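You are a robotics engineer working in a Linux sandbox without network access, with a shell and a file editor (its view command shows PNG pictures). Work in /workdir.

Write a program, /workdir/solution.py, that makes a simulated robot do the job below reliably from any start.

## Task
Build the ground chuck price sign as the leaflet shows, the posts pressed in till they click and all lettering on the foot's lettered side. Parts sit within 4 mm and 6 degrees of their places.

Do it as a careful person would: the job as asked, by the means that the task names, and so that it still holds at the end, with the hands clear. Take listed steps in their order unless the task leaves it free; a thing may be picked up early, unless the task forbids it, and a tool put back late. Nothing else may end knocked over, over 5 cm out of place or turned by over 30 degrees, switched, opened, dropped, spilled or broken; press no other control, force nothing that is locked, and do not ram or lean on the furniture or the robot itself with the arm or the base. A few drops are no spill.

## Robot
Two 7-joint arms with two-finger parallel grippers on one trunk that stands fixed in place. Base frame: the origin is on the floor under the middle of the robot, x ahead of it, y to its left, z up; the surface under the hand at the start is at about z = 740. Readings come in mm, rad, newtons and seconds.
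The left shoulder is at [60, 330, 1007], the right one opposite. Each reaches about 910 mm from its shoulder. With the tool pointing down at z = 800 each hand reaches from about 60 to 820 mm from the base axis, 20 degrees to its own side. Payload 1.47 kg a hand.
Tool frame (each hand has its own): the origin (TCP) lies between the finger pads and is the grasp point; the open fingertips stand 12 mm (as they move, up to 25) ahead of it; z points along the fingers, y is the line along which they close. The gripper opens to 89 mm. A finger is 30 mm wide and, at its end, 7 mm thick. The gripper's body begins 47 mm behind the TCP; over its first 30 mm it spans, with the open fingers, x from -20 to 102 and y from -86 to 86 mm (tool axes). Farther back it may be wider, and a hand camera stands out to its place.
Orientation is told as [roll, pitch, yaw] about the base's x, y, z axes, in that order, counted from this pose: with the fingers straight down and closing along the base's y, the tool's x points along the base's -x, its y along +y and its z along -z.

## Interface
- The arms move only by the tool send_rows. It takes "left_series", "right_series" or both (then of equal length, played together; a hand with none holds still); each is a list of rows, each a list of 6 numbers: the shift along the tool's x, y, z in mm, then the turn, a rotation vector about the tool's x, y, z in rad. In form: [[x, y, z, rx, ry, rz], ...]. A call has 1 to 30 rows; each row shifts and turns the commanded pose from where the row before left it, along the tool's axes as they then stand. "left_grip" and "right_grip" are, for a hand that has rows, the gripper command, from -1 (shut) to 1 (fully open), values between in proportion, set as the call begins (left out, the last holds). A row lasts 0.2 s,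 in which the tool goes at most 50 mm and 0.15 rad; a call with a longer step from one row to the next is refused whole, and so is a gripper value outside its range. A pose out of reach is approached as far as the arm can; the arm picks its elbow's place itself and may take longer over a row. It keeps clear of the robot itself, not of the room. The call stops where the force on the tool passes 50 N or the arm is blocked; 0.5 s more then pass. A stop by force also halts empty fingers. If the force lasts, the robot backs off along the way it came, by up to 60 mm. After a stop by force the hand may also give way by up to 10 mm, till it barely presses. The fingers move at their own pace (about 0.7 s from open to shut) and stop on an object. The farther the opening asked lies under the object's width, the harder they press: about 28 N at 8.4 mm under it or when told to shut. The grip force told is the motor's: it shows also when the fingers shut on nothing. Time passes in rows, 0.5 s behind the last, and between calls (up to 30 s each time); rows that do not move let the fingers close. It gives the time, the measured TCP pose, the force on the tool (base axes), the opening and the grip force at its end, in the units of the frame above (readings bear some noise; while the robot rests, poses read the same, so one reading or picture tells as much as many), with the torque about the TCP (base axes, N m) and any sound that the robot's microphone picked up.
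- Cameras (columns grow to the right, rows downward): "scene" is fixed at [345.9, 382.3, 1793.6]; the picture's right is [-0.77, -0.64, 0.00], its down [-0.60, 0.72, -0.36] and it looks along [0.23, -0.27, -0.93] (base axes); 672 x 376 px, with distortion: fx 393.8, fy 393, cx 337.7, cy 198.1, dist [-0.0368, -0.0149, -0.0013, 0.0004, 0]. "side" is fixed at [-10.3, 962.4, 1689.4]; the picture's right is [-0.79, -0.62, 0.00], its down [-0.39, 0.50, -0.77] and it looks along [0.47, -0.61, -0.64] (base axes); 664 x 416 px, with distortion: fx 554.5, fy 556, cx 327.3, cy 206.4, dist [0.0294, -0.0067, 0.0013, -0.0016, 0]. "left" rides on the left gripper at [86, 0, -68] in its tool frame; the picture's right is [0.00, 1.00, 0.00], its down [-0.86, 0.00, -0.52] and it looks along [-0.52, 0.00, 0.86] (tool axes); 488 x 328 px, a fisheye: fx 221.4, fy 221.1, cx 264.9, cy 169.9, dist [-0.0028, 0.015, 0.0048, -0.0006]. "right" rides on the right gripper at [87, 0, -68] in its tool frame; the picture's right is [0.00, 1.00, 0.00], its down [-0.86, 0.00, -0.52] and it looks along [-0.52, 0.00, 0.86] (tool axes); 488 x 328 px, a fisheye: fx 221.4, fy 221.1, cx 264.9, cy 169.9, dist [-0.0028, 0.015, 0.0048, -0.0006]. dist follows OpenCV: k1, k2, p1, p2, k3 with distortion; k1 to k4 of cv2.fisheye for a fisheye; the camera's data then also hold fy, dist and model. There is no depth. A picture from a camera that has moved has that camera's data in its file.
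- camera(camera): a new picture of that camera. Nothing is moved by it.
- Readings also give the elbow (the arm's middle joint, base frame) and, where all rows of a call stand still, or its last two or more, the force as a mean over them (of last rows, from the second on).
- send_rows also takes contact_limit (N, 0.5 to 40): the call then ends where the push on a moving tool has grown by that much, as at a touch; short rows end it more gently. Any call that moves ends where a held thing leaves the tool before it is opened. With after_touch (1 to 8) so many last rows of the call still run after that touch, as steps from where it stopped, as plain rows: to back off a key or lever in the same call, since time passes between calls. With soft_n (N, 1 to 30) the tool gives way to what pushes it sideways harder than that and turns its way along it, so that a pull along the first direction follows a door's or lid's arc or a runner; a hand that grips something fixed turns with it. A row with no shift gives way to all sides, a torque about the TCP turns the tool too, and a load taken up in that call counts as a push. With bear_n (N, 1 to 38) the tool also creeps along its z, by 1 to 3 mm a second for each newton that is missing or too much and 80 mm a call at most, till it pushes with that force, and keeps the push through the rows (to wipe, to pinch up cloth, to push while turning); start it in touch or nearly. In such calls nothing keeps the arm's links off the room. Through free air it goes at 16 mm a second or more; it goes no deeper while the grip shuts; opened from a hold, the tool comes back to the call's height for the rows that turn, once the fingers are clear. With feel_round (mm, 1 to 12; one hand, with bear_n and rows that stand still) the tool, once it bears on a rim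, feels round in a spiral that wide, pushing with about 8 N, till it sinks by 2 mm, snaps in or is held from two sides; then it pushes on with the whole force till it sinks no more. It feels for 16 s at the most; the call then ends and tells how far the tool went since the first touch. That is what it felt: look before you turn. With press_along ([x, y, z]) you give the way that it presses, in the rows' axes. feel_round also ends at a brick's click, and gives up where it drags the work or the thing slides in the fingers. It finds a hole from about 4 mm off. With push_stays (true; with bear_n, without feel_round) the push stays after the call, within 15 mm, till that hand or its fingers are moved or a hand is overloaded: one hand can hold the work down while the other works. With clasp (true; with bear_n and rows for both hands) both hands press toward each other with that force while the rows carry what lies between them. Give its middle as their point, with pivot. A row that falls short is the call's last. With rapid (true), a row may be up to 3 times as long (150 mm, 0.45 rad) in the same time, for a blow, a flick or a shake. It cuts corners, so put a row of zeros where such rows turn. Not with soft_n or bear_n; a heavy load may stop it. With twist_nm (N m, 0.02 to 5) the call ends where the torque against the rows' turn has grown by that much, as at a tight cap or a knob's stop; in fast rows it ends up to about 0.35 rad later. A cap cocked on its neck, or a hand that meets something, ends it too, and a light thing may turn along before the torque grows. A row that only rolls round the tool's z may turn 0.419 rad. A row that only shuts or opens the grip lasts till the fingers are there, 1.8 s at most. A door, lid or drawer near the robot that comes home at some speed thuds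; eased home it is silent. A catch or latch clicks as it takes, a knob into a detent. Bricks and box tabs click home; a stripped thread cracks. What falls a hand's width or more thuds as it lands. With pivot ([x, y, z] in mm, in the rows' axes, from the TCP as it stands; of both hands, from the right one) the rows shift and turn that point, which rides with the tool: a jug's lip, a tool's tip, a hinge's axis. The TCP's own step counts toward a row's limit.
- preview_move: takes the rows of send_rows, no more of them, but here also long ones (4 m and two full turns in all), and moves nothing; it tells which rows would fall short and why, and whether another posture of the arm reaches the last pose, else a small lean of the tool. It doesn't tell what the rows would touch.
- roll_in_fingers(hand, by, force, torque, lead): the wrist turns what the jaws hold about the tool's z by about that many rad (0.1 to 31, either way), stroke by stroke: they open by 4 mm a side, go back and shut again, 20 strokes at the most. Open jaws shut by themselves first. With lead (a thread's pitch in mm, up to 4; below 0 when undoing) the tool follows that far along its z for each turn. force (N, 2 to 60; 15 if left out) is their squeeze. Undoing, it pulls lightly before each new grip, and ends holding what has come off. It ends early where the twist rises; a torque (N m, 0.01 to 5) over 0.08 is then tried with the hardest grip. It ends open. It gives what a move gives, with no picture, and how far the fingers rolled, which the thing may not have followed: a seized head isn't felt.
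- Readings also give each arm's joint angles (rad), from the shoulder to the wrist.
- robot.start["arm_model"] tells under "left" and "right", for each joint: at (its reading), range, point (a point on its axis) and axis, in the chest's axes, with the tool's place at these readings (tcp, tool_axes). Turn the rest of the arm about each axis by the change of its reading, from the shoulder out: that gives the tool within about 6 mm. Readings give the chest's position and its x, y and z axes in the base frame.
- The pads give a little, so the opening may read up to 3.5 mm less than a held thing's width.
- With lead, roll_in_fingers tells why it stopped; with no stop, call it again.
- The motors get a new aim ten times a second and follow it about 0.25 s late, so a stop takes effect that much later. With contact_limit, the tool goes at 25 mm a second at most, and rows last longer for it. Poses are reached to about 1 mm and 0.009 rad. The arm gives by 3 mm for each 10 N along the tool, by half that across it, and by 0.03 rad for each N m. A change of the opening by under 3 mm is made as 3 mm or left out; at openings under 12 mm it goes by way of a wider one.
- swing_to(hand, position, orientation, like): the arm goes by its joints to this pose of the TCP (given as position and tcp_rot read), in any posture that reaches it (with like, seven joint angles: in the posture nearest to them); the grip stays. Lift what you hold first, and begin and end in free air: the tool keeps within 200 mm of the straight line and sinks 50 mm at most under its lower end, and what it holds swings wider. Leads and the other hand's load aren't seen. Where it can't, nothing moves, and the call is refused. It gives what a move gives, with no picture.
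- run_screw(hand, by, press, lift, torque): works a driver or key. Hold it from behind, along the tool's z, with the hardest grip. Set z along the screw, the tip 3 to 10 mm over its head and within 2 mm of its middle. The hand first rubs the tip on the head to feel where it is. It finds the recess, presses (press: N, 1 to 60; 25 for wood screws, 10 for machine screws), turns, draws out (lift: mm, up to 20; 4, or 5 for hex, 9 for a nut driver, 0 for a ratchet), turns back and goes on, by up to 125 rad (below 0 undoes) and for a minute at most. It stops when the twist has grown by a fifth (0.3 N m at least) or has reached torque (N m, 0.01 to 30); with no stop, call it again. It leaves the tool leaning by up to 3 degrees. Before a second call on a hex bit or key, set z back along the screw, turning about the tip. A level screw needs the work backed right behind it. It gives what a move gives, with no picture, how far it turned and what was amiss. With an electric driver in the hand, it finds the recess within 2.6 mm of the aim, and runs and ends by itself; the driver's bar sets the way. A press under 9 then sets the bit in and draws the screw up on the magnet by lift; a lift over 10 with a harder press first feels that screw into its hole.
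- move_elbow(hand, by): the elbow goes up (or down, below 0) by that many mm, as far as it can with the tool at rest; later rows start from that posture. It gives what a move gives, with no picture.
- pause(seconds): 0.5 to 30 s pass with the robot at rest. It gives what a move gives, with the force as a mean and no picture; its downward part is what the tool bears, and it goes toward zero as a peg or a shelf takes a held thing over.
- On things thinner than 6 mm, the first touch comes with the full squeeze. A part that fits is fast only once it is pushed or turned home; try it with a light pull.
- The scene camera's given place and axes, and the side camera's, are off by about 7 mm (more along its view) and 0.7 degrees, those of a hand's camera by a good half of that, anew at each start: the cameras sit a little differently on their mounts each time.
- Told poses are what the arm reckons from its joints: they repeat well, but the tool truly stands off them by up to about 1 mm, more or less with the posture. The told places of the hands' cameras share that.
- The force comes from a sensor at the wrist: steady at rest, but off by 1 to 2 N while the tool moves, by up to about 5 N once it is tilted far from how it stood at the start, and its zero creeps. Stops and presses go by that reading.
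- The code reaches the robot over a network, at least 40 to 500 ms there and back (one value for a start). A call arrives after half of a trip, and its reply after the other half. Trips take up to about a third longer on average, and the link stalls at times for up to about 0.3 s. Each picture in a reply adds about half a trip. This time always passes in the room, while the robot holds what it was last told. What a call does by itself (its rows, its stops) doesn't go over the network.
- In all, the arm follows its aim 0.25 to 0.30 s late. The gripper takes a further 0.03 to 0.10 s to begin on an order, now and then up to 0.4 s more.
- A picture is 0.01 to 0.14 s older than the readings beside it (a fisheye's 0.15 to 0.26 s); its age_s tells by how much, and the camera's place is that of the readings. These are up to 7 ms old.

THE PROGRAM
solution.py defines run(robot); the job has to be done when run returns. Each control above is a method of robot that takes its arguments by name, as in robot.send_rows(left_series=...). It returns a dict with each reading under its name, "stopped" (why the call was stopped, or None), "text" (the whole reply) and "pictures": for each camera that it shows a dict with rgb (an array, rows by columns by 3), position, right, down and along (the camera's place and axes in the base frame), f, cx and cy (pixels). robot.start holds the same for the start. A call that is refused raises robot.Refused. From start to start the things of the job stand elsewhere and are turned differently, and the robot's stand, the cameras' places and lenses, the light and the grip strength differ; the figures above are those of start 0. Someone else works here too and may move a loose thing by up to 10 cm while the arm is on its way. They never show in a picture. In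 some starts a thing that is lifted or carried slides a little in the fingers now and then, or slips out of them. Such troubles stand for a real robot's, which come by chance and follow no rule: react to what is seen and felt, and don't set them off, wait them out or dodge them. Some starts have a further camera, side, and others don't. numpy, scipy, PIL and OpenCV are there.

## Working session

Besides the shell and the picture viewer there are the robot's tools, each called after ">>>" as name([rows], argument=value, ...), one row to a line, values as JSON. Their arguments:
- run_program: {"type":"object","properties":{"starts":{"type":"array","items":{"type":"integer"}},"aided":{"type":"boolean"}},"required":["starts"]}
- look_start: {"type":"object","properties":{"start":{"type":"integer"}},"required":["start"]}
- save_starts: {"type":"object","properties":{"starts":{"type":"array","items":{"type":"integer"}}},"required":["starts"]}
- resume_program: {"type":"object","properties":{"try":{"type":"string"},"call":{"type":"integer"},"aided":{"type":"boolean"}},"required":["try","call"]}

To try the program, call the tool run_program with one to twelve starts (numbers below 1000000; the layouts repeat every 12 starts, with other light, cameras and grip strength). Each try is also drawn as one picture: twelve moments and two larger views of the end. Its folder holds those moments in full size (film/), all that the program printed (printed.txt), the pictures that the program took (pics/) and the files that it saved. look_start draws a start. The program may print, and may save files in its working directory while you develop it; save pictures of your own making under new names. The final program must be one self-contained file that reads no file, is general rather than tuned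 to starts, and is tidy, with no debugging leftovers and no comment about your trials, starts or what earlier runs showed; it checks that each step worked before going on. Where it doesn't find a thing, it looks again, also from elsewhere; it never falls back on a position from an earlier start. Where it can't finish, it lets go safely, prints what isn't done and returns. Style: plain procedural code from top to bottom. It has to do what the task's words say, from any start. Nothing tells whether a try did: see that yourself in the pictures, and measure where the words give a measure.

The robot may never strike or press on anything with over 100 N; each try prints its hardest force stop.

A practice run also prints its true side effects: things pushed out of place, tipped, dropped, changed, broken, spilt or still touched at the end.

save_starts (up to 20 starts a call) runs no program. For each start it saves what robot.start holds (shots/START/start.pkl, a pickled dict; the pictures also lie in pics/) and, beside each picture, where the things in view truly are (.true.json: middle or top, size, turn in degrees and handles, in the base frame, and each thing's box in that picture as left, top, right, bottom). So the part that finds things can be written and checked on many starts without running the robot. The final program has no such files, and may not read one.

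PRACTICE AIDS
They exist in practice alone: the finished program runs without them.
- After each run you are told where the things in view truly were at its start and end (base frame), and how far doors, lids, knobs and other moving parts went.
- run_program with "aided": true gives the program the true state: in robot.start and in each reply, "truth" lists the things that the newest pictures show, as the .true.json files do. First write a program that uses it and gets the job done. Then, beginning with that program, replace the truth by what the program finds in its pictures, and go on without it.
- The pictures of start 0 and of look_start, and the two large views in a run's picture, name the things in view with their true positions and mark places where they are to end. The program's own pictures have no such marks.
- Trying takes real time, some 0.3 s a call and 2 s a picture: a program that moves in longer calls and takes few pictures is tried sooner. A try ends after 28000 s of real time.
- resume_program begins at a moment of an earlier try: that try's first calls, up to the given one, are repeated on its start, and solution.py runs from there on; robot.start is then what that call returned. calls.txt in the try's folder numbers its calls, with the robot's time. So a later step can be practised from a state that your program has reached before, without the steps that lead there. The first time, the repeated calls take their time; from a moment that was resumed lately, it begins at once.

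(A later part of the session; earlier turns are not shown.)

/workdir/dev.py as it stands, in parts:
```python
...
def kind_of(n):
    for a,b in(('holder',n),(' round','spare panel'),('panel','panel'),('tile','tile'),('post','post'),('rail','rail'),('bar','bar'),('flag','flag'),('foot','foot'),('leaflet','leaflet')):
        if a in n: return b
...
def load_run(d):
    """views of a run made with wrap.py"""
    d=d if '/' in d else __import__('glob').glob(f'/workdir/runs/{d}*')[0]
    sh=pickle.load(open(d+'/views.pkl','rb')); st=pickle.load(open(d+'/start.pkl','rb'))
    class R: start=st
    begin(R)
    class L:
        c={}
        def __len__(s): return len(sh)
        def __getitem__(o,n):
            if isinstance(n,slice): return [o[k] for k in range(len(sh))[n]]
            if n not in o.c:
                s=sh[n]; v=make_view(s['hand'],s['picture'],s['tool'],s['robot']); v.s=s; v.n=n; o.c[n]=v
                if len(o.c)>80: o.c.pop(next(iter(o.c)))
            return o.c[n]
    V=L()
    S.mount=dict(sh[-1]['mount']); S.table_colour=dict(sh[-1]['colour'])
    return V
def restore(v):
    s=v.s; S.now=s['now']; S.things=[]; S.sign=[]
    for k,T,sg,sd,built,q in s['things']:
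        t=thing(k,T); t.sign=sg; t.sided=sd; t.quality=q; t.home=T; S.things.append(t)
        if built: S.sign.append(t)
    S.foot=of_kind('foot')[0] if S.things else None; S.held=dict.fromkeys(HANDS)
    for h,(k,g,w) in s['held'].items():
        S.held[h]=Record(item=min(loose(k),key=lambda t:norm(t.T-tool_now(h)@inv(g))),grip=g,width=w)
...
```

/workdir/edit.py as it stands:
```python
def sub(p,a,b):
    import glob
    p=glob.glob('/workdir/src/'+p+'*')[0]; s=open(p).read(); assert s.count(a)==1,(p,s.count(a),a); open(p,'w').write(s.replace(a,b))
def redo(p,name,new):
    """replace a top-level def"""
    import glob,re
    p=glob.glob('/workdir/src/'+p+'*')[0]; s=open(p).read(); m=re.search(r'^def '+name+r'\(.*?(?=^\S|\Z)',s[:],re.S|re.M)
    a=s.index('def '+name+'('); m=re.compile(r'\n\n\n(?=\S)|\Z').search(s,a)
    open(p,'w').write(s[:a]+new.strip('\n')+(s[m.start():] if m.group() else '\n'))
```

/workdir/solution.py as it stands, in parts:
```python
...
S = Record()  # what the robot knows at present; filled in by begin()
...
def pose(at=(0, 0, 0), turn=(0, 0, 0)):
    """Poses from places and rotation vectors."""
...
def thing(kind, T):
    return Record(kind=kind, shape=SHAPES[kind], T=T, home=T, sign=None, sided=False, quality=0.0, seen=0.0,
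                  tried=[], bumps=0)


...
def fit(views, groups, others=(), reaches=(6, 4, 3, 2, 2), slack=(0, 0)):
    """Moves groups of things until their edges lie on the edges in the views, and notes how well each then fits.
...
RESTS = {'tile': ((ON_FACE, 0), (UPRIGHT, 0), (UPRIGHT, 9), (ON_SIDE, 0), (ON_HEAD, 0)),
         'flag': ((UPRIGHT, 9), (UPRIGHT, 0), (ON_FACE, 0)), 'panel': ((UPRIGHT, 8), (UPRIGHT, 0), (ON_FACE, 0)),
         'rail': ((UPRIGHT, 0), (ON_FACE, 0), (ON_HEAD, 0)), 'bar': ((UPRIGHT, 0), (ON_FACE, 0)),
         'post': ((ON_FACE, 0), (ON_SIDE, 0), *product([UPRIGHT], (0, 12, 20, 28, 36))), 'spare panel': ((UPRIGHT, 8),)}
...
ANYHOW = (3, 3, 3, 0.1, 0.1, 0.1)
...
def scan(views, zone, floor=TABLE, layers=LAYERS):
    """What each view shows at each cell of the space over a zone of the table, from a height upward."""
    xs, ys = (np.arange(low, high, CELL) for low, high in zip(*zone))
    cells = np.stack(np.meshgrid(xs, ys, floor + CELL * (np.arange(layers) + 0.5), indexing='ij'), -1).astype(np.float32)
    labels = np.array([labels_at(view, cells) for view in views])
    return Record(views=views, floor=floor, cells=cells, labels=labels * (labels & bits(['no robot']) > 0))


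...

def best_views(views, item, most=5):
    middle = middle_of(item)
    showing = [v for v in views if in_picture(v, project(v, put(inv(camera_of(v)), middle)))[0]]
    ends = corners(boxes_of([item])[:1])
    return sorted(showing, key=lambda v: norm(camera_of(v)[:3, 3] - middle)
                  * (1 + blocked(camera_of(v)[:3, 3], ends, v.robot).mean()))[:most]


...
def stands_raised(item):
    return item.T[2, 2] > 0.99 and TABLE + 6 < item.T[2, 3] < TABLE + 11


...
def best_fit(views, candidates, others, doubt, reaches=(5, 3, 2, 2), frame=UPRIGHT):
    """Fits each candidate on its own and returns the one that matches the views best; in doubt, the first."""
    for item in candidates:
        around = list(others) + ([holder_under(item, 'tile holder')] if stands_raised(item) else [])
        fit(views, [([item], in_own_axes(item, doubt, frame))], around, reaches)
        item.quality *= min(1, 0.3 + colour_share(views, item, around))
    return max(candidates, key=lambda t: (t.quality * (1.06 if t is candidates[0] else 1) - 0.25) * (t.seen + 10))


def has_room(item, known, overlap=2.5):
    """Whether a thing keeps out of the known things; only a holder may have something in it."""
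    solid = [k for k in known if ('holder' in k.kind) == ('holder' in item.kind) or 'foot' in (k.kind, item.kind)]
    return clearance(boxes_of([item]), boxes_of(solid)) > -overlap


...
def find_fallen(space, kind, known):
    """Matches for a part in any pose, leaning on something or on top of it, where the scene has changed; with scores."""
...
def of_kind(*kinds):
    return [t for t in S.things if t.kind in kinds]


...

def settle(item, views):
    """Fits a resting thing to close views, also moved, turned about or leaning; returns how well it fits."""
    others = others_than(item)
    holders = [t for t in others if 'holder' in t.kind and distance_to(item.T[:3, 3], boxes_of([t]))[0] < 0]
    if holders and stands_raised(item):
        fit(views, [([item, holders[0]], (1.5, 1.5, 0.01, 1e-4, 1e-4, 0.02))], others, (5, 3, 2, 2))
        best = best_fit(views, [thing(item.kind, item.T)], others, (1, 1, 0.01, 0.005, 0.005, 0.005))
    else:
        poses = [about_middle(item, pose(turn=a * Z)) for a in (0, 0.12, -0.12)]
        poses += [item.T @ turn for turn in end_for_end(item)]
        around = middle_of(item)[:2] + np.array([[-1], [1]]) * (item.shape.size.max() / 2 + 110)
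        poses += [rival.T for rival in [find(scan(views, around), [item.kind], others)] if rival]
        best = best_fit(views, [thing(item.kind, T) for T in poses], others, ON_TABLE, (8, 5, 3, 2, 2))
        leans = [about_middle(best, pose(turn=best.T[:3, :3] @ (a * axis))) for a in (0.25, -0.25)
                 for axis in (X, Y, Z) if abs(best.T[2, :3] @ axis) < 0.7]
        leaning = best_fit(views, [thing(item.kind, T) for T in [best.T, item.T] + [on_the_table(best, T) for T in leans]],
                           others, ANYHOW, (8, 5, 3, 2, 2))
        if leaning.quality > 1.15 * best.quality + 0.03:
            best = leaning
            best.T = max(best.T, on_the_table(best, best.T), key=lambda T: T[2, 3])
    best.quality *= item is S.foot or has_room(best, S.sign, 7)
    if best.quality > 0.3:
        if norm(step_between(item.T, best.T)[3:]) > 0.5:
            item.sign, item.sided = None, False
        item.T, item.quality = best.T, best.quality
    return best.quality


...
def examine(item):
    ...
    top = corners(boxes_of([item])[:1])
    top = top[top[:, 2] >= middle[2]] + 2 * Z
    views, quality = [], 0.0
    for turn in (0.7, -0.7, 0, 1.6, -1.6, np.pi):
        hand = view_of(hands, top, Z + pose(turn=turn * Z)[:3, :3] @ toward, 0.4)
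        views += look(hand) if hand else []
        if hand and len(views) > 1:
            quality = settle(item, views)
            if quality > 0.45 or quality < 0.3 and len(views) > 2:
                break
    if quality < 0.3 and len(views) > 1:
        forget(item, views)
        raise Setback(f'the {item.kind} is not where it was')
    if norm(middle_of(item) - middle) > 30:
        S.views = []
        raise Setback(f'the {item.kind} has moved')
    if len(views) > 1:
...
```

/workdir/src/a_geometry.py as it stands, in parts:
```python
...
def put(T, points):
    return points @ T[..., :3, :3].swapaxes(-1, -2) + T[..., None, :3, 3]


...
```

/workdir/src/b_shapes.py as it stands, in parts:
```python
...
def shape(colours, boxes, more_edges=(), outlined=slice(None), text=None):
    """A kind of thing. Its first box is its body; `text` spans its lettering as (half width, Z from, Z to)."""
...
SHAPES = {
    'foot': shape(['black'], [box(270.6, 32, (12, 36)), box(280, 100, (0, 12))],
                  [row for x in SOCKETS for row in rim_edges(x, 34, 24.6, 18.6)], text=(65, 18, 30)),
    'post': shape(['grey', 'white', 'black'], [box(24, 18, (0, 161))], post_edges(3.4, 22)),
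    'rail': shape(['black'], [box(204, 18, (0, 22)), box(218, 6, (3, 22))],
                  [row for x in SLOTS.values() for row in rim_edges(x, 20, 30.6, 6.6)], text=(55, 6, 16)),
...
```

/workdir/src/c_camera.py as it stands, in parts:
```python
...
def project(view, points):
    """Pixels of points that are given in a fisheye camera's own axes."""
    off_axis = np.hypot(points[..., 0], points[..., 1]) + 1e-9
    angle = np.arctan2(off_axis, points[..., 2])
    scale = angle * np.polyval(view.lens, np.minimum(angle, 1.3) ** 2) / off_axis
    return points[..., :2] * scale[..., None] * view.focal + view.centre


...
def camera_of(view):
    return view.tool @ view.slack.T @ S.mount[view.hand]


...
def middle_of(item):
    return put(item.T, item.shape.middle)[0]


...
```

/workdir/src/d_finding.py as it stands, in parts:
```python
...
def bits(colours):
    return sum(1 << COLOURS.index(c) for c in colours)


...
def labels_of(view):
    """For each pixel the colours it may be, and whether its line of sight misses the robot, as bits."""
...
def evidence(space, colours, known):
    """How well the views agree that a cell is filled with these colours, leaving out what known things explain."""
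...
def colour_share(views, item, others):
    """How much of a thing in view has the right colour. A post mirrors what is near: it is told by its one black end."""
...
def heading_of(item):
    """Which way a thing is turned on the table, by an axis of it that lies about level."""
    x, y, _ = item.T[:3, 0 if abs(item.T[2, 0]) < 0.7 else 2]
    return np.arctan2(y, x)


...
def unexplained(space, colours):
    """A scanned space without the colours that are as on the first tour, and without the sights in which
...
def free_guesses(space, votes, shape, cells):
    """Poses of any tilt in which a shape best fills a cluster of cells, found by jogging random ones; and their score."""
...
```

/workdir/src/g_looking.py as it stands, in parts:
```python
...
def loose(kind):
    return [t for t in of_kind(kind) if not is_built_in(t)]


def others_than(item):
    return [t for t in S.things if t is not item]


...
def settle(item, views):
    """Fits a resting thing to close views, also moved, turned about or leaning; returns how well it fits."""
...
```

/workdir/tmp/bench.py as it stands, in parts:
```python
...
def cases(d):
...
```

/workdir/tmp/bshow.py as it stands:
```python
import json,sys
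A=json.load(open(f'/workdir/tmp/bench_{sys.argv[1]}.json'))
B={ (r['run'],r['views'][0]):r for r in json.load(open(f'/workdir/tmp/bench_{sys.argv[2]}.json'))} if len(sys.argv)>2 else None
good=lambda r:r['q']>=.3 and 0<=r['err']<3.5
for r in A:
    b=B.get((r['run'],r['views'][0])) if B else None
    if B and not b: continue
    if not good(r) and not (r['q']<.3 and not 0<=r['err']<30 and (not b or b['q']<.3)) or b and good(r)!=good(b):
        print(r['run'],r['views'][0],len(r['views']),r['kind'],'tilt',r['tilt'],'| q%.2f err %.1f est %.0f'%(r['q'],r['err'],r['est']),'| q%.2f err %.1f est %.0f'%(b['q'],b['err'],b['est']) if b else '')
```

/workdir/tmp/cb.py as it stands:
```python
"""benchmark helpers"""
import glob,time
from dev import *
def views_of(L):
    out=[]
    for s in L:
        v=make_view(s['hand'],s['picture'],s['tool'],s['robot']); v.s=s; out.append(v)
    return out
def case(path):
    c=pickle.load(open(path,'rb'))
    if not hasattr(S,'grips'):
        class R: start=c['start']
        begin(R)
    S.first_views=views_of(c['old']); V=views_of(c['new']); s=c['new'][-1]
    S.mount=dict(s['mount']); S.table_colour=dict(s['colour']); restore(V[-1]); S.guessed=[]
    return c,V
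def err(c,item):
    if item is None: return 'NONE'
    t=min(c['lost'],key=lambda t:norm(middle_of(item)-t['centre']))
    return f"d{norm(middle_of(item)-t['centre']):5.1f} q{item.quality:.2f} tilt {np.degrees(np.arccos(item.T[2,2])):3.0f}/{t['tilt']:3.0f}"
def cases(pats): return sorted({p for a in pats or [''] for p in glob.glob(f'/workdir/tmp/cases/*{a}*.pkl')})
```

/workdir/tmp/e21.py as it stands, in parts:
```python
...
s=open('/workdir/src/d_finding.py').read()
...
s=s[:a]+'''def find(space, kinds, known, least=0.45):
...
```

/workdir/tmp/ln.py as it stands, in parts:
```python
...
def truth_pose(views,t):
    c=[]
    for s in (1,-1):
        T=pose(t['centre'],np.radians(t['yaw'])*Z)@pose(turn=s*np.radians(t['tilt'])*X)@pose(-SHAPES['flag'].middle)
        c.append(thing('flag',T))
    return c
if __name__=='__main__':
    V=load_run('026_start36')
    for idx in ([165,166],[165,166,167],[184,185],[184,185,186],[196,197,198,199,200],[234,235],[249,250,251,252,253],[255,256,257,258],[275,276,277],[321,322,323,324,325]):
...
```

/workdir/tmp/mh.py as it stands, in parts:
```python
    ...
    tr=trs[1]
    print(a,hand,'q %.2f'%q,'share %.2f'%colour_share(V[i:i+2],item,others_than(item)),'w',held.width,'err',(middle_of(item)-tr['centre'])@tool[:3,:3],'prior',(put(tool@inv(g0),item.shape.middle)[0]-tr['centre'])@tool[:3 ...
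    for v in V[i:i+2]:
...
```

View /workdir/tmp/b.png

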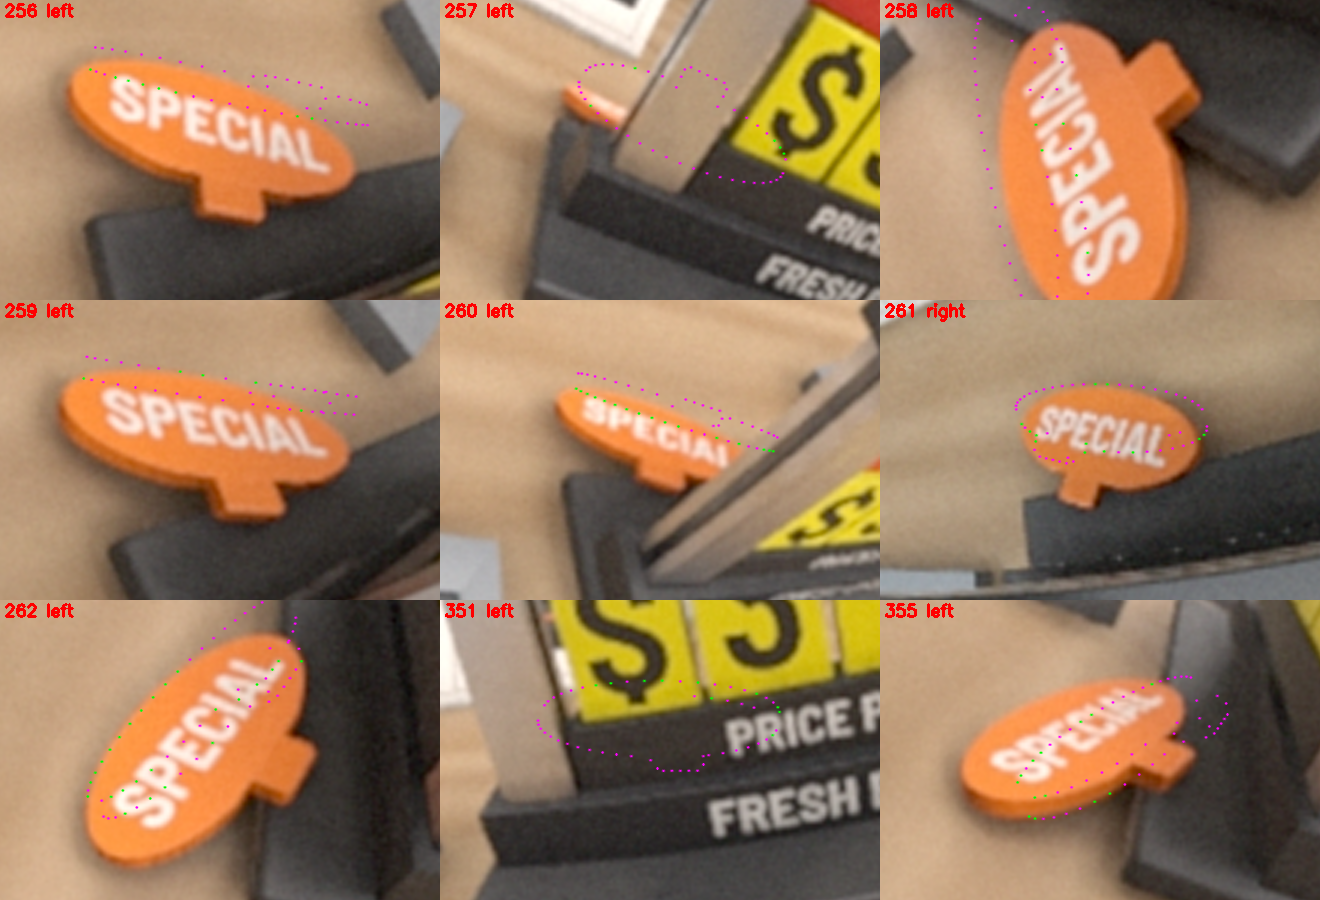

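View /workdir/tmp/a.png

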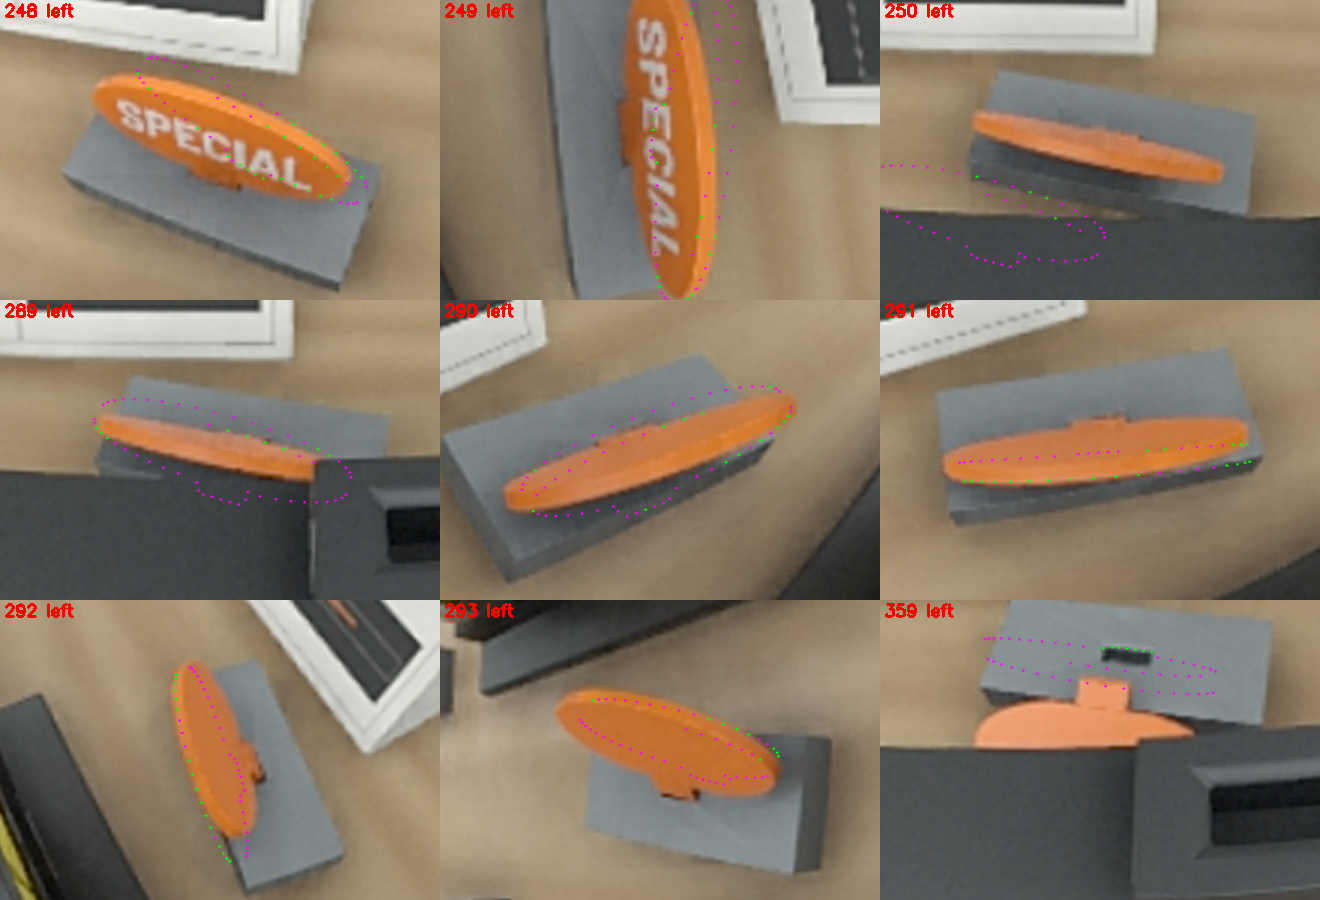

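```bash
cd /workdir && cat > tmp/sp.py <<'E'
from dev import *
import json
sys.argv=sys.argv[:1]+['x','x']
from tmp.bench import cases
def spill(views, item):
    around = []
    for view in views:
        outline = project(view, put(inv(camera_of(view)) @ item.T, item.shape.edges[:, :3]))
        hull = cv2.convexHull(np.rint(outline).astype(np.int32))
        ring = cv2.polylines(np.zeros(view.rgb.shape[:2], np.uint8), [hull], True, 1, 13)
        around += list(labels_of(view)[cv2.fillConvexPoly(cv2.polylines(ring, [hull], True, 0, 5), hull, 0) > 0])
    around = np.array(around, int)
    return np.sum(around & bits(item.shape.colours) > 0) / (np.sum(around > 0) + 1)
import glob
for d in ['026_start36','026_start38','026_start61','021_start60']+['022_start%d'%k for k in range(72,84)]:
    d='/workdir/runs/'+d; V=load_run(d)
    for c in cases(d):
        if c['kind'] not in('flag','panel'): continue
        views=[V[i] for i in c['views']]; restore(views[0])
        item=min(loose(c['kind']),key=lambda t:norm(middle_of(t)-c['at']))
        T=[t for v in views for t in v.s['truth'] or [] if kind_of(t['name'])==c['kind']]
        q=settle(item,views); t=T[0] if T else None
        print(d[-7:],c['views'][0],len(views),c['kind'],'q%.2f'%q,'err %.1f'%(norm(middle_of(item)-t['centre']) if t else -1),'spill %.2f'%spill(views,item), 'share %.2f'%colour_share(views,item,others_than(item)))
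E
./py tmp/sp.py
```

```text
start36 144 2 panel q0.72 err 1.5 spill 0.00 share 0.59
start36 165 3 flag q0.13 err 4.9 spill 0.00 share 0.37
start36 184 2 flag q0.57 err 8.6 spill 0.04 share 0.53
start36 187 2 flag q0.58 err 9.5 spill 0.03 share 0.66
start36 190 2 flag q0.53 err 7.8 spill 0.06 share 0.64
start36 193 2 flag q0.57 err 8.1 spill 0.04 share 0.60
start36 196 5 flag q0.52 err 7.2 spill 0.03 share 0.64
start36 202 2 flag q0.49 err 5.7 spill 0.03 share 0.51
start36 205 2 flag q0.70 err 9.8 spill 0.01 share 0.52
start36 234 2 flag q0.46 err 11.5 spill 0.04 share 0.66
start36 237 2 flag q0.45 err 14.5 spill 0.07 share 0.57
start36 240 2 flag q0.50 err 18.3 spill 0.07 share 0.69
start36 243 2 flag q0.48 err 20.7 spill 0.08 share 0.70
start36 246 2 flag q0.48 err 24.8 spill 0.07 share 0.64
start36 249 5 flag q0.31 err 24.1 spill 0.09 share 0.60
start36 255 4 flag q0.31 err 19.6 spill 0.08 share 0.48
start36 275 3 flag q0.09 err 5.2 spill 0.00 share 0.37
start36 314 3 flag q0.44 err 12.4 spill 0.04 share 0.52
start36 318 2 flag q0.52 err 17.0 spill 0.04 share 0.58
start36 321 5 flag q0.29 err 17.0 spill 0.06 share 0.49
start38 157 2 panel q0.79 err 0.8 spill 0.00 share 0.57
start38 176 2 flag q0.75 err 1.1 spill 0.00 share 0.59
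start38 195 5 flag q0.29 err 4.4 spill 0.38 share 0.36
start38 201 5 flag q0.39 err 1.6 spill 0.29 share 0.55
start38 207 3 flag q0.45 err 1.7 spill 0.27 share 0.59
start38 211 3 flag q0.46 err 1.9 spill 0.29 share 0.61
start61 140 2 panel q0.79 err 1.1 spill 0.00 share 0.60
start61 164 2 panel q0.90 err 2.4 spill 0.00 share 0.96
start61 186 2 flag q0.77 err 0.9 spill 0.00 share 0.59
start61 256 2 flag q0.47 err 19.4 spill 0.12 share 0.58
start61 259 4 flag q0.32 err 18.7 spill 0.23 share 0.65
start61 264 2 flag q0.47 err 20.5 spill 0.14 share 0.56
start61 267 3 flag q0.22 err 20.5 spill 0.06 share 0.22
start61 286 3 flag q0.00 err 238.6 spill 0.00 share 0.00
start61 325 2 flag q0.46 err 19.1 spill 0.09 share 0.58
start61 328 3 flag q0.14 err 19.1 spill 0.18 share 0.15
start61 347 3 flag q0.42 err 17.7 spill 0.13 share 0.66
start61 351 5 flag q0.25 err 18.0 spill 0.14 share 0.39
start61 356 2 flag q0.87 err 0.9 spill 0.00 share 0.72
start60 185 2 panel q0.87 err 0.6 spill 0.00 share 0.75
start60 248 2 flag q0.58 err 10.3 spill 0.09 share 0.67
start60 250 3 flag q0.03 err 55.1 spill 0.00 share 0.00
start60 289 5 flag q0.36 err 10.0 spill 0.27 share 0.90
start60 295 4 flag q0.31 err 9.4 spill 0.17 share 0.80
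start60 300 5 flag q0.33 err 11.3 spill 0.14 share 0.64
start60 306 5 flag q0.37 err 9.5 spill 0.14 share 0.62
start60 312 2 flag q0.47 err 7.5 spill 0.03 share 0.83
start60 315 5 flag q0.47 err 3.1 spill 0.00 share 0.91
start60 356 2 flag q0.75 err 4.4 spill 0.00 share 0.79
start60 359 3 flag q0.75 err 9.7 spill 0.06 share 0.99
start60 362 2 flag q0.64 err 9.6 spill 0.04 share 0.98
start60 364 2 flag q0.81 err 0.9 spill 0.00 share 0.99
start60 366 2 flag q0.82 err 1.0 spill 0.00 share 0.98
start60 385 2 flag q0.80 err 1.0 spill 0.00 share 0.72
start60 388 2 flag q0.80 err 1.2 spill 0.00 share 0.77
start60 391 2 flag q0.81 err 0.4 spill 0.00 share 0.80
start60 393 2 flag q0.81 err 0.3 spill 0.00 share 0.74
start72 114 2 panel q0.63 err 15.6 spill 0.06 share 0.62
start72 123 2 panel q0.77 err 0.1 spill 0.00 share 0.77
start72 147 2 flag q0.80 err 1.3 spill 0.00 share 0.66
start73 120 2 panel q0.82 err 0.9 spill 0.00 share 0.55
start73 138 2 flag q0.77 err 1.3 spill 0.00 share 0.62
start74 142 2 panel q0.82 err 0.4 spill 0.00 share 0.58
start74 163 2 flag q0.77 err 0.7 spill 0.00 share 0.60
start75 125 2 panel q0.81 err 0.6 spill 0.00 share 0.57
start75 146 2 flag q0.73 err 1.6 spill 0.00 share 0.60
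start76 107 2 panel q0.89 err 0.8 spill 0.00 share 0.67
start76 126 2 flag q0.72 err 1.0 spill 0.00 share 0.56
start77 113 2 panel q0.92 err 0.4 spill 0.00 share 0.72
start77 132 2 flag q0.69 err 0.6 spill 0.00 share 0.55
start78 168 2 panel q0.84 err 0.5 spill 0.00 share 0.60
start78 186 2 flag q0.74 err 0.9 spill 0.00 share 0.57
start79 151 2 panel q0.73 err 2.1 spill 0.00 share 0.63
start79 173 2 flag q0.62 err 1.8 spill 0.00 share 0.63
start80 114 2 panel q0.89 err 0.7 spill 0.00 share 0.65
start80 133 2 flag q0.86 err 0.7 spill 0.00 share 0.69
start81 114 2 panel q0.89 err 0.6 spill 0.00 share 0.68
start81 132 2 flag q0.84 err 1.2 spill 0.00 share 0.67
start82 135 2 panel q0.84 err 1.0 spill 0.00 share 0.58
start82 154 2 flag q0.81 err 0.8 spill 0.00 share 0.66
start83 144 2 panel q0.87 err 0.4 spill 0.00 share 0.63
start83 163 2 flag q0.64 err 1.1 spill 0.00 share 0.51
```

```bash
cd /workdir && md5sum solution.py sign.py && cp -r src tmp/src_v2 && cat > tmp/e30.py <<'E'
import sys; sys.path.insert(0,'/workdir')
from edit import *
sub('d_','''def best_views(views, item, most=5):''','''def spill(views, item):
    """How much of what shows close round a flag or a panel has its colour too; none, where its pose is right."""
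    around = np.zeros(0, int)
    for view in views if item.kind in ('flag', 'panel') else ():
        outline = project(view, put(inv(camera_of(view)) @ item.T, item.shape.edges[:, :3]))
        hull = cv2.convexHull(np.rint(outline).astype(np.int32))
        ring = cv2.polylines(np.zeros(view.rgb.shape[:2], np.uint8), [hull], True, 1, 13)
        ring = cv2.fillConvexPoly(cv2.polylines(ring, [hull], True, 0, 5), hull, 0)
        around = np.r_[around, labels_of(view)[ring > 0]]
    return np.sum(around & bits(item.shape.colours) > 0) / (np.sum(around > 0) + 1)


def best_views(views, item, most=5):''')
sub('d_','''        item.quality *= min(1, 0.3 + colour_share(views, item, around))
''','''        item.quality *= min(1, 0.3 + colour_share(views, item, around))
        if doubt is ANYHOW:
            item.quality /= 1 + 6 * spill(views, item)
''')
sub('g_','''def settle(item, views):''','''def second_opinion(match, space, others):
    """A better match for a flag or panel that may lean in its holder's loose pocket, or lie propped on something."""
    kind, height = match.kind, RESTS[match.kind][0][1]
    leaning = [thing(kind, holder.T @ pose(height * Z, angle * X)) for holder in of_kind(kind + ' holder')
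               for angle in np.linspace(-0.8, 0.8, 17) if norm(middle_of(holder) - middle_of(match)) < 60]
    rivals = [best_fit(space.views, leaning, others, (1, 1, 1, 0.05, 0.02, 0.02))] if leaning else []
    rivals += [thing(kind, match.T)] + [fallen for _, fallen in find_fallen(space, kind, others)]
    best = best_fit(space.views, rivals, others, ANYHOW, (3, 2, 2))
    match.quality /= 1 + 6 * spill(space.views, match)
    return best if best.quality > 1.15 * match.quality else match


def settle(item, views):''')
sub('g_','''    if holders and stands_raised(item):
        fit(views''','''    around = middle_of(item)[:2] + np.array([[-1], [1]]) * (item.shape.size.max() / 2 + 110)
    if holders and stands_raised(item):
        fit(views''')
sub('g_','''        around = middle_of(item)[:2] + np.array([[-1], [1]]) * (item.shape.size.max() / 2 + 110)
        poses +=''','''        poses +=''')
sub('g_','''    best.quality *= item is S.foot or has_room(best, S.sign, 7)
''','''    if item.kind in ('flag', 'panel') and (best.quality < 0.55 or spill(views, best) > 0.005):
        best = second_opinion(best, scan(views, around), others)
    best.quality *= item is S.foot or has_room(best, S.sign, 7)
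''')
sub('g_','''            if quality > 0.45 or quality < 0.3 and len(views) > 2:''','''            if quality > 0.45 and len(views) > len(item.tried) or quality < 0.3 and len(views) > 2:''')
E
python tmp/e30.py && time ./py tmp/bench.py new 021_start60,026,020_start54,020_start57,020_start59,021_start63,022_start72 flag panel && python tmp/bshow.py old new
```

```text
54fb25561569da60dde9c3f75e8bbf4c  solution.py
54fb25561569da60dde9c3f75e8bbf4c  sign.py
flag 60 good 35 wrong 11 lost-but-there 13 gone 1 cpu 5.3
panel 15 good 14 wrong 1 lost-but-there 0 gone 0 cpu 0.6
021_start60 248 2 flag tilt 11 | q0.58 err 10.3 est 14 | q0.90 err 2.0 est 11
021_start60 250 3 flag tilt 41 | q0.03 err 55.1 est 14 | q0.80 err 3.0 est 42
021_start60 289 5 flag tilt 41 | q0.37 err 9.8 est 25 | q0.13 err 6.7 est 21
021_start60 295 4 flag tilt 41 | q0.31 err 12.1 est 25 | q0.15 err 9.8 est 25
021_start60 300 5 flag tilt 41 | q0.36 err 10.4 est 25 | q0.18 err 12.1 est 25
021_start60 306 5 flag tilt 41 | q0.37 err 11.3 est 25 | q0.20 err 10.4 est 25
021_start60 312 2 flag tilt 41 | q0.47 err 7.5 est 19 | q0.55 err 15.7 est 61
021_start60 315 5 flag tilt 41 | q0.28 err 7.1 est 19 | q0.13 err 7.9 est 19
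021_start60 356 2 flag tilt 41 | q0.75 err 4.4 est 42 | q0.75 err 4.4 est 42
021_start60 359 3 flag tilt 117 | q0.75 err 9.7 est 72 | q0.63 err 14.2 est 88
021_start60 362 2 flag tilt 117 | q0.64 err 9.6 est 72 | q0.84 err 1.2 est 117
022_start72 114 2 panel tilt 0 | q0.63 err 15.6 est 0 | q0.46 err 15.6 est 0
026_start36 165 3 flag tilt 12 | q0.13 err 4.9 est 0 | q0.55 err 13.4 est 160
026_start36 184 2 flag tilt 12 | q0.57 err 8.6 est 23 | q0.61 err 2.6 est 14
026_start36 187 2 flag tilt 12 | q0.58 err 9.5 est 23 | q0.48 err 9.5 est 23
026_start36 190 2 flag tilt 12 | q0.53 err 7.8 est 23 | q0.48 err 14.4 est 165
026_start36 193 2 flag tilt 12 | q0.57 err 8.1 est 23 | q0.58 err 2.2 est 14
026_start36 196 5 flag tilt 12 | q0.45 err 6.4 est 20 | q0.57 err 2.5 est 13
026_start36 202 2 flag tilt 12 | q0.49 err 5.7 est 20 | q0.56 err 5.9 est 9
026_start36 205 2 flag tilt 12 | q0.70 err 9.8 est 12 | q0.57 err 6.7 est 20
026_start36 234 2 flag tilt 12 | q0.46 err 11.5 est 28 | q0.57 err 3.4 est 15
026_start36 237 2 flag tilt 12 | q0.45 err 14.5 est 27 | q0.60 err 2.3 est 15
026_start36 240 2 flag tilt 12 | q0.50 err 18.3 est 27 | q0.61 err 2.9 est 15
026_start36 243 2 flag tilt 12 | q0.48 err 20.7 est 28 | q0.56 err 3.5 est 15
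026_start36 246 2 flag tilt 12 | q0.48 err 24.8 est 28 | q0.62 err 2.5 est 15
026_start36 249 5 flag tilt 12 | q0.33 err 19.9 est 27 | q0.58 err 4.2 est 15
026_start36 255 4 flag tilt 12 | q0.28 err 24.7 est 26 | q0.63 err 3.4 est 14
026_start36 275 3 flag tilt 12 | q0.10 err 5.0 est 0 | q0.62 err 1.6 est 14
026_start36 314 3 flag tilt 12 | q0.51 err 12.3 est 26 | q0.53 err 4.9 est 8
026_start36 318 2 flag tilt 12 | q0.52 err 17.0 est 154 | q0.52 err 2.1 est 13
026_start36 321 5 flag tilt 12 | q0.29 err 16.9 est 153 | q0.58 err 2.2 est 14
026_start61 256 2 flag tilt 105 | q0.47 err 19.4 est 144 | q0.18 err 20.6 est 155
026_start61 259 4 flag tilt 105 | q0.36 err 18.7 est 145 | q0.14 err 19.4 est 144
026_start61 264 2 flag tilt 105 | q0.47 err 20.5 est 26 | q0.13 err 18.7 est 145
026_start61 267 3 flag tilt 105 | q0.22 err 20.5 est 26 | q0.10 err 20.5 est 26
026_start61 325 2 flag tilt 105 | q0.46 err 19.1 est 152 | q0.21 err 18.9 est 151
026_start61 328 3 flag tilt 105 | q0.14 err 19.1 est 152 | q0.05 err 19.1 est 152
026_start61 347 3 flag tilt 105 | q0.48 err 18.0 est 29 | q0.26 err 14.3 est 44
026_start61 351 5 flag tilt 105 | q0.33 err 11.4 est 134 | q0.14 err 18.0 est 29
real	3m33.588s
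user	5m40.287s
sys	0m3.063s
```

```bash
cd /workdir && cat > tmp/ln2.py <<'E'
from dev import *
from tmp.ln import true_flag, err, truth_pose
import time
for run,idx in (('026_start61',[256,257]),('026_start61',[259,260,261,262]),('026_start61',[347,348,349]),('021_start60',[289,290,291,292,293]),('021_start60',[312,313]),('026_start36',[165,166,167]),('026_start36',[187,188])):
    V=load_run(run)
    views=[V[i] for i in idx]; restore(views[0]); t=next(filter(None,map(true_flag,views)))
    item=of_kind('flag')[0]; others=others_than(item)
    print(run,idx,'holders',[(middle_of(h),round(np.degrees(heading_of(h)))) for h in others if h.kind=='flag holder'],t['centre'],t['yaw'],t['tilt'])
    c=truth_pose(views,t)
    b=best_fit(views,c,others,ANYHOW,(5,3,2,2))
    print('   truth-start q%.2f seen %.0f spill %.3f share %.2f'%(b.quality,b.seen,spill(views,b),colour_share(views,b,others)),*err(b,t))
    around = middle_of(item)[:2] + np.array([[-1], [1]]) * (item.shape.size.max() / 2 + 110)
    space=scan(views,around); shape=SHAPES['flag']
    votes = evidence(unexplained(space, shape.colours), shape.colours, others)
    clusters = ndimage.label(votes > 0.45)[0]; sizes = np.bincount(clusters.ravel())
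    print('   clusters',np.sort(sizes)[::-1][1:6])
    for cluster in [k for k in np.argsort(-sizes)[1:3] if sizes[k] > 15]:
        poses, score = free_guesses(space, votes, shape, space.cells[clusters == cluster])
        print('    score %.2f'%score,[ '%.0f/%.0f'%(norm(middle_of(thing('flag',T))-t['centre']),np.degrees(np.arccos(abs(T[:3,1]@b.T[:3,1])))) for T in poses[:12]])
    for s,f in find_fallen(space,'flag',others): print('   fallen q%.2f'%f.quality,*err(f,t))
E
./py tmp/ln2.py
```

```text
026_start61 [256, 257] holders [(array([727.17, -96.55, 750.  ]), 107)] [674.0, 90.0, 752.0] -111.0 105
   truth-start q0.66 seen 44 spill 0.000 share 0.66   1.4 mm [-0.44 -1.25  0.56] tilt 102.6/105
   clusters [1964  374    4    4    4]
    score 0.49 ['16/28', '22/38', '16/24', '23/41', '25/18', '31/15', '22/39', '15/28', '22/44', '25/41', '44/22', '31/15']
    score 0.43 ['27/14', '30/24', '18/49', '25/55', '22/27', '23/34', '19/25', '49/28', '75/30', '61/19', '63/17', '62/18']
026_start61 [259, 260, 261, 262] holders [(array([727.17, -96.55, 750.  ]), 107)] [674.0, 90.0, 752.0] -111.0 105
   truth-start q0.70 seen 130 spill 0.000 share 0.75   1.9 mm [-0.5  -1.72  0.77] tilt 103.6/105
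   clusters [1380    4    2    2    1]
    score 0.70 ['24/34', '6/48', '14/42', '17/32', '20/64', '6/50', '19/77', '17/38', '9/43', '9/45', '30/35', '15/74']
026_start61 [347, 348, 349] holders [(array([727.17, -96.55, 750.  ]), 107)] [674.0, 90.0, 752.0] -111.0 105
   truth-start q0.76 seen 42 spill 0.001 share 0.65   2.1 mm [ 0.39 -1.93 -0.64] tilt 103.0/105
   clusters [2309   12    5    2    2]
    score 0.59 ['33/49', '35/50', '35/52', '33/46', '33/49', '30/52', '25/58', '33/53', '35/48', '31/46', '30/49', '22/54']
021_start60 [289, 290, 291, 292, 293] holders [] [720.0, 151.0, 778.0] -110.0 41
   truth-start q0.72 seen 156 spill 0.000 share 0.91   1.2 mm [ 1.06 -0.25 -0.6 ] tilt 40.6/41
   clusters [2323    1]
    score 0.86 ['23/8', '25/11', '14/8', '13/13', '19/11', '13/5', '26/14', '19/12', '31/13', '28/17', '26/14', '29/15']
021_start60 [312, 313] holders [] [720.0, 151.0, 778.0] -110.0 41
   truth-start q0.47 seen 49 spill 0.000 share 0.73   0.8 mm [ 0.67 -0.02 -0.46] tilt 39.3/41
   clusters [2382    2    1]
    score 0.87 ['29/11', '27/12', '29/9', '29/11', '27/11', '27/10', '23/9', '23/13', '19/9', '25/10', '27/9', '20/8']
   fallen q0.52  15.8 mm [ 4.14 15.18  1.57] tilt 63.5/41
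026_start36 [165, 166, 167] holders [(array([724.67, 140.17, 750.  ]), 68)] [721.0, 144.0, 777.0] -111.0 12
   truth-start q0.54 seen 101 spill 0.000 share 0.44   1.7 mm [ 0.72 -0.93 -1.21] tilt 13.5/12
   clusters [619   2]
    score 0.86 ['18/9', '9/7', '9/8', '11/6', '24/10', '15/10', '11/13', '15/7', '8/10', '11/10', '10/5', '17/12']
026_start36 [187, 188] holders [(array([724.77, 140.25, 750.  ]), 69)] [721.0, 144.0, 777.0] -111.0 12
   truth-start q0.57 seen 66 spill 0.000 share 0.52   4.0 mm [-0.29  1.92  3.54] tilt 15.0/12
   clusters [1362  124    3    2    1]
    score 0.86 ['24/13', '25/12', '24/12', '11/22', '11/19', '18/16', '16/12', '16/13', '14/14', '21/17', '15/10', '13/16']
    score 0.81 ['10/11', '15/12', '22/16', '24/18', '9/17', '29/16', '9/17', '18/15', '20/15', '18/17', '14/21', '24/22']
   fallen q0.57   6.1 mm [-0.73  3.21  5.11] tilt 15.3/12
```

```bash
cd /workdir && sed -n 1,132p src/a_geometry.py; cat tmp/sb.py; ls tmp/cases
```

```text
"""Builds the ground chuck price sign with two arms and their hand cameras.

Lengths are in mm, angles in rad, poses are 4 x 4 matrices in the base frame. A part's own frame has
X along its width, Y through its thickness and Z up from its lower end; its lettering faces -Y.
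"""
from itertools import chain, product
from types import SimpleNamespace as Record

import cv2
import numpy as np
from numpy.linalg import inv, norm
from scipy import ndimage
from scipy.sparse import csgraph
from scipy.spatial.transform import Rotation

HANDS = ('left', 'right')
OTHER = {'left': 'right', 'right': 'left'}
TABLE = 740.0
OPEN = 88.8
X, Y, Z = np.eye(3)

S = Record()  # what the robot knows at present; filled in by begin()


class Setback(Exception):
    """A step did not work out and has to be tried anew."""


# ---------------------------------------------------------------- poses and boxes

def pose(at=(0, 0, 0), turn=(0, 0, 0)):
    """Poses from places and rotation vectors."""
    at, turn = np.broadcast_arrays(np.asarray(at, float), np.asarray(turn, float))
    T = np.zeros((at.size // 3, 4, 4))
    T[:, :3, :3] = Rotation.from_rotvec(np.array(turn).reshape(-1, 3)).as_matrix()
    T[:, :3, 3] = at.reshape(-1, 3)
    T[:, 3, 3] = 1
    return T.reshape(at.shape[:-1] + (4, 4))


def axes_pose(at, x, y, z):
    T = np.eye(4)
    T[:3] = np.c_[x, y, z, at]
    return T


def put(T, points):
    return points @ T[..., :3, :3].swapaxes(-1, -2) + T[..., None, :3, 3]


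def step_between(A, B):
    """The shift and turn, in A's axes, that lead from A to B."""
    D = inv(A) @ B
    return np.r_[D[:3, 3], Rotation.from_matrix(D[:3, :3]).as_rotvec()]


def unit(v):
    return v / np.maximum(norm(v, axis=-1, keepdims=True), 1e-9)


FACING_AWAY = pose(turn=np.pi * Z)
POINTING_DOWN = pose(turn=np.pi * Y)


def box(x, y, z):
    """A box from a width or a span per axis: its pose, then a row of half sizes and a rounding radius."""
    spans = np.array([(-s / 2, s / 2) if np.isscalar(s) else s for s in (x, y, z)], float)
    return np.vstack([pose(spans.mean(1)), np.r_[np.ptp(spans, axis=1) / 2, 0]])


def rods(a, b, radius):
    """Rounded boxes along the stretches from a to b."""
    z = unit(b - a)
    x = unit(np.cross(z, [0.31, 0.57, 0.76]))
    out = np.zeros(a.shape[:-1] + (5, 4))
    out[..., :3, :] = np.stack([x, np.cross(z, x), z, (a + b) / 2], -1)
    out[..., 3, 3] = 1
    out[..., 4, 2] = norm(b - a, axis=-1) / 2
    out[..., 4, 3] = radius
    return out


def placed(T, boxes):
    frames = T[..., None, :, :] @ boxes[..., :4, :]
    return np.concatenate([frames, np.broadcast_to(boxes[..., 4:, :], frames.shape[:-2] + (1, 4))], -2)


def corners(boxes):
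    signs = np.array(list(product((-1, 1), repeat=3)))
    return put(boxes[:, :4], signs * boxes[:, None, 4, :3]).reshape(-1, 3)


def distance_to(points, boxes):
    """Distances from points to boxes, with the boxes on the last axis; negative inside."""
    local = np.einsum('...mi,mij->...mj', points[..., None, :] - boxes[:, :3, 3], boxes[:, :3, :3])
    over = abs(local) - boxes[:, 4, :3]
    return norm(np.maximum(over, 0), axis=-1) + np.minimum(over.max(-1), 0) - boxes[:, 4, 3]


def gaps(a, b):
    """The widest separation of each pair of boxes along their 15 separating axes."""
    R = a[:, :3, :3].swapaxes(1, 2) @ b[:, :3, :3]
    d = np.einsum('ni,nij->nj', b[:, :3, 3] - a[:, :3, 3], a[:, :3, :3])
    own, theirs = np.broadcast_to(np.eye(3), R.shape), R.swapaxes(1, 2)
    crossed = np.cross(own[:, :, None], theirs[:, None]).reshape(-1, 9, 3)
    axes = np.concatenate([own, theirs, unit(crossed + 1e-6)], 1)
    apart = abs(axes @ d[..., None]) - abs(axes) @ a[:, 4, :3, None] - abs(axes @ R) @ b[:, 4, :3, None]
    return apart.max((1, 2)) - a[:, 4, 3] - b[:, 4, 3]


def clearance(moving, fixed, most=30.0):
    """For each set of moving boxes, how far it stays from the fixed ones, up to `most`."""
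    sets = moving.reshape((-1,) + moving.shape[-3:])
    out = np.full(len(sets), float(most))
    for first in range(0, len(sets) if len(fixed) else 0, 200):
        some = sets[first:first + 200]
        radius = norm(some[..., 4, :3], axis=-1) + some[..., 4, 3]
        n, k, m = np.nonzero(distance_to(some[..., :3, 3], fixed) - radius[..., None] < most)
        if len(n):
            np.minimum.at(out, first + n, gaps(some[n, k], fixed[m]))
    return out.reshape(moving.shape[:-3])


def blocked(eye, points, boxes, pad=0.0):
    """Which points have one of the boxes between them and the eye."""
    half = (boxes[:, 4, :3] + boxes[:, 4, 3:] + pad)[..., None]
    to_box = boxes[:, :3, :3].swapaxes(1, 2)
    start = to_box @ (eye - boxes[:, :3, 3])[..., None]
    way = to_box @ (points - eye).T + 1e-9
    t0, t1 = (-half - start) / way, (half - start) / way
    enter, leave = np.minimum(t0, t1).max(1), np.maximum(t0, t1).min(1)
    return ((enter < leave) & (enter > 0) & (enter < 1)).any(0)
"""real search() on the benchmark cases"""
from cb import *
for p in cases(sys.argv[1:]):
    c,V=case(p); t0=time.time(); kind=c['kind']; S.views=[]; sign.tour=lambda:V
    before=list(S.things); search(kind)
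    new=[t for t in S.things if all(t is not b for b in before)]
    print(p.split('/')[-1][4:-4].replace('start',''),kind,'G' if S.guessed else '-',*[err(c,t)+' m%.2f |'%merit(t) for t in new if t.kind==kind],[t.kind for t in new if t.kind!=kind] or '','t%.0f'%(time.time()-t0),flush=True)
014_start2_177.pkl
014_start2_66.pkl
015_start28_101.pkl
015_start28_185.pkl
015_start28_208.pkl
016_start30_181.pkl
016_start30_40.pkl
016_start31_186.pkl
016_start31_209.pkl
016_start31_65.pkl
016_start32_158.pkl
016_start32_206.pkl
016_start33_46.pkl
016_start34_125.pkl
016_start34_49.pkl
016_start34_81.pkl
016_start35_146.pkl
016_start35_184.pkl
017_start36_43.pkl
017_start36_87.pkl
017_start37_52.pkl
017_start38_203.pkl
017_start38_42.pkl
017_start38_81.pkl
017_start39_156.pkl
017_start39_181.pkl
017_start40_64.pkl
017_start41_116.pkl
017_start41_36.pkl
017_start41_82.pkl
017_start42_143.pkl
017_start43_152.pkl
017_start43_172.pkl
019_start37_143.pkl
019_start37_199.pkl
019_start37_43.pkl
019_start40_62.pkl
019_start41_117.pkl
019_start41_136.pkl
019_start41_239.pkl
019_start41_57.pkl
019_start41_85.pkl
019_start44_50.pkl
019_start45_66.pkl
019_start46_171.pkl
019_start47_69.pkl
020_start54_141.pkl
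020_start54_168.pkl
020_start54_247.pkl
020_start54_277.pkl
020_start54_81.pkl
020_start55_43.pkl
020_start57_137.pkl
020_start57_158.pkl
020_start57_181.pkl
020_start57_206.pkl
020_start57_270.pkl
020_start57_360.pkl
020_start57_396.pkl
020_start57_51.pkl
020_start58_54.pkl
020_start58_77.pkl
020_start59_138.pkl
020_start59_194.pkl
020_start59_46.pkl
020_start59_98.pkl
```

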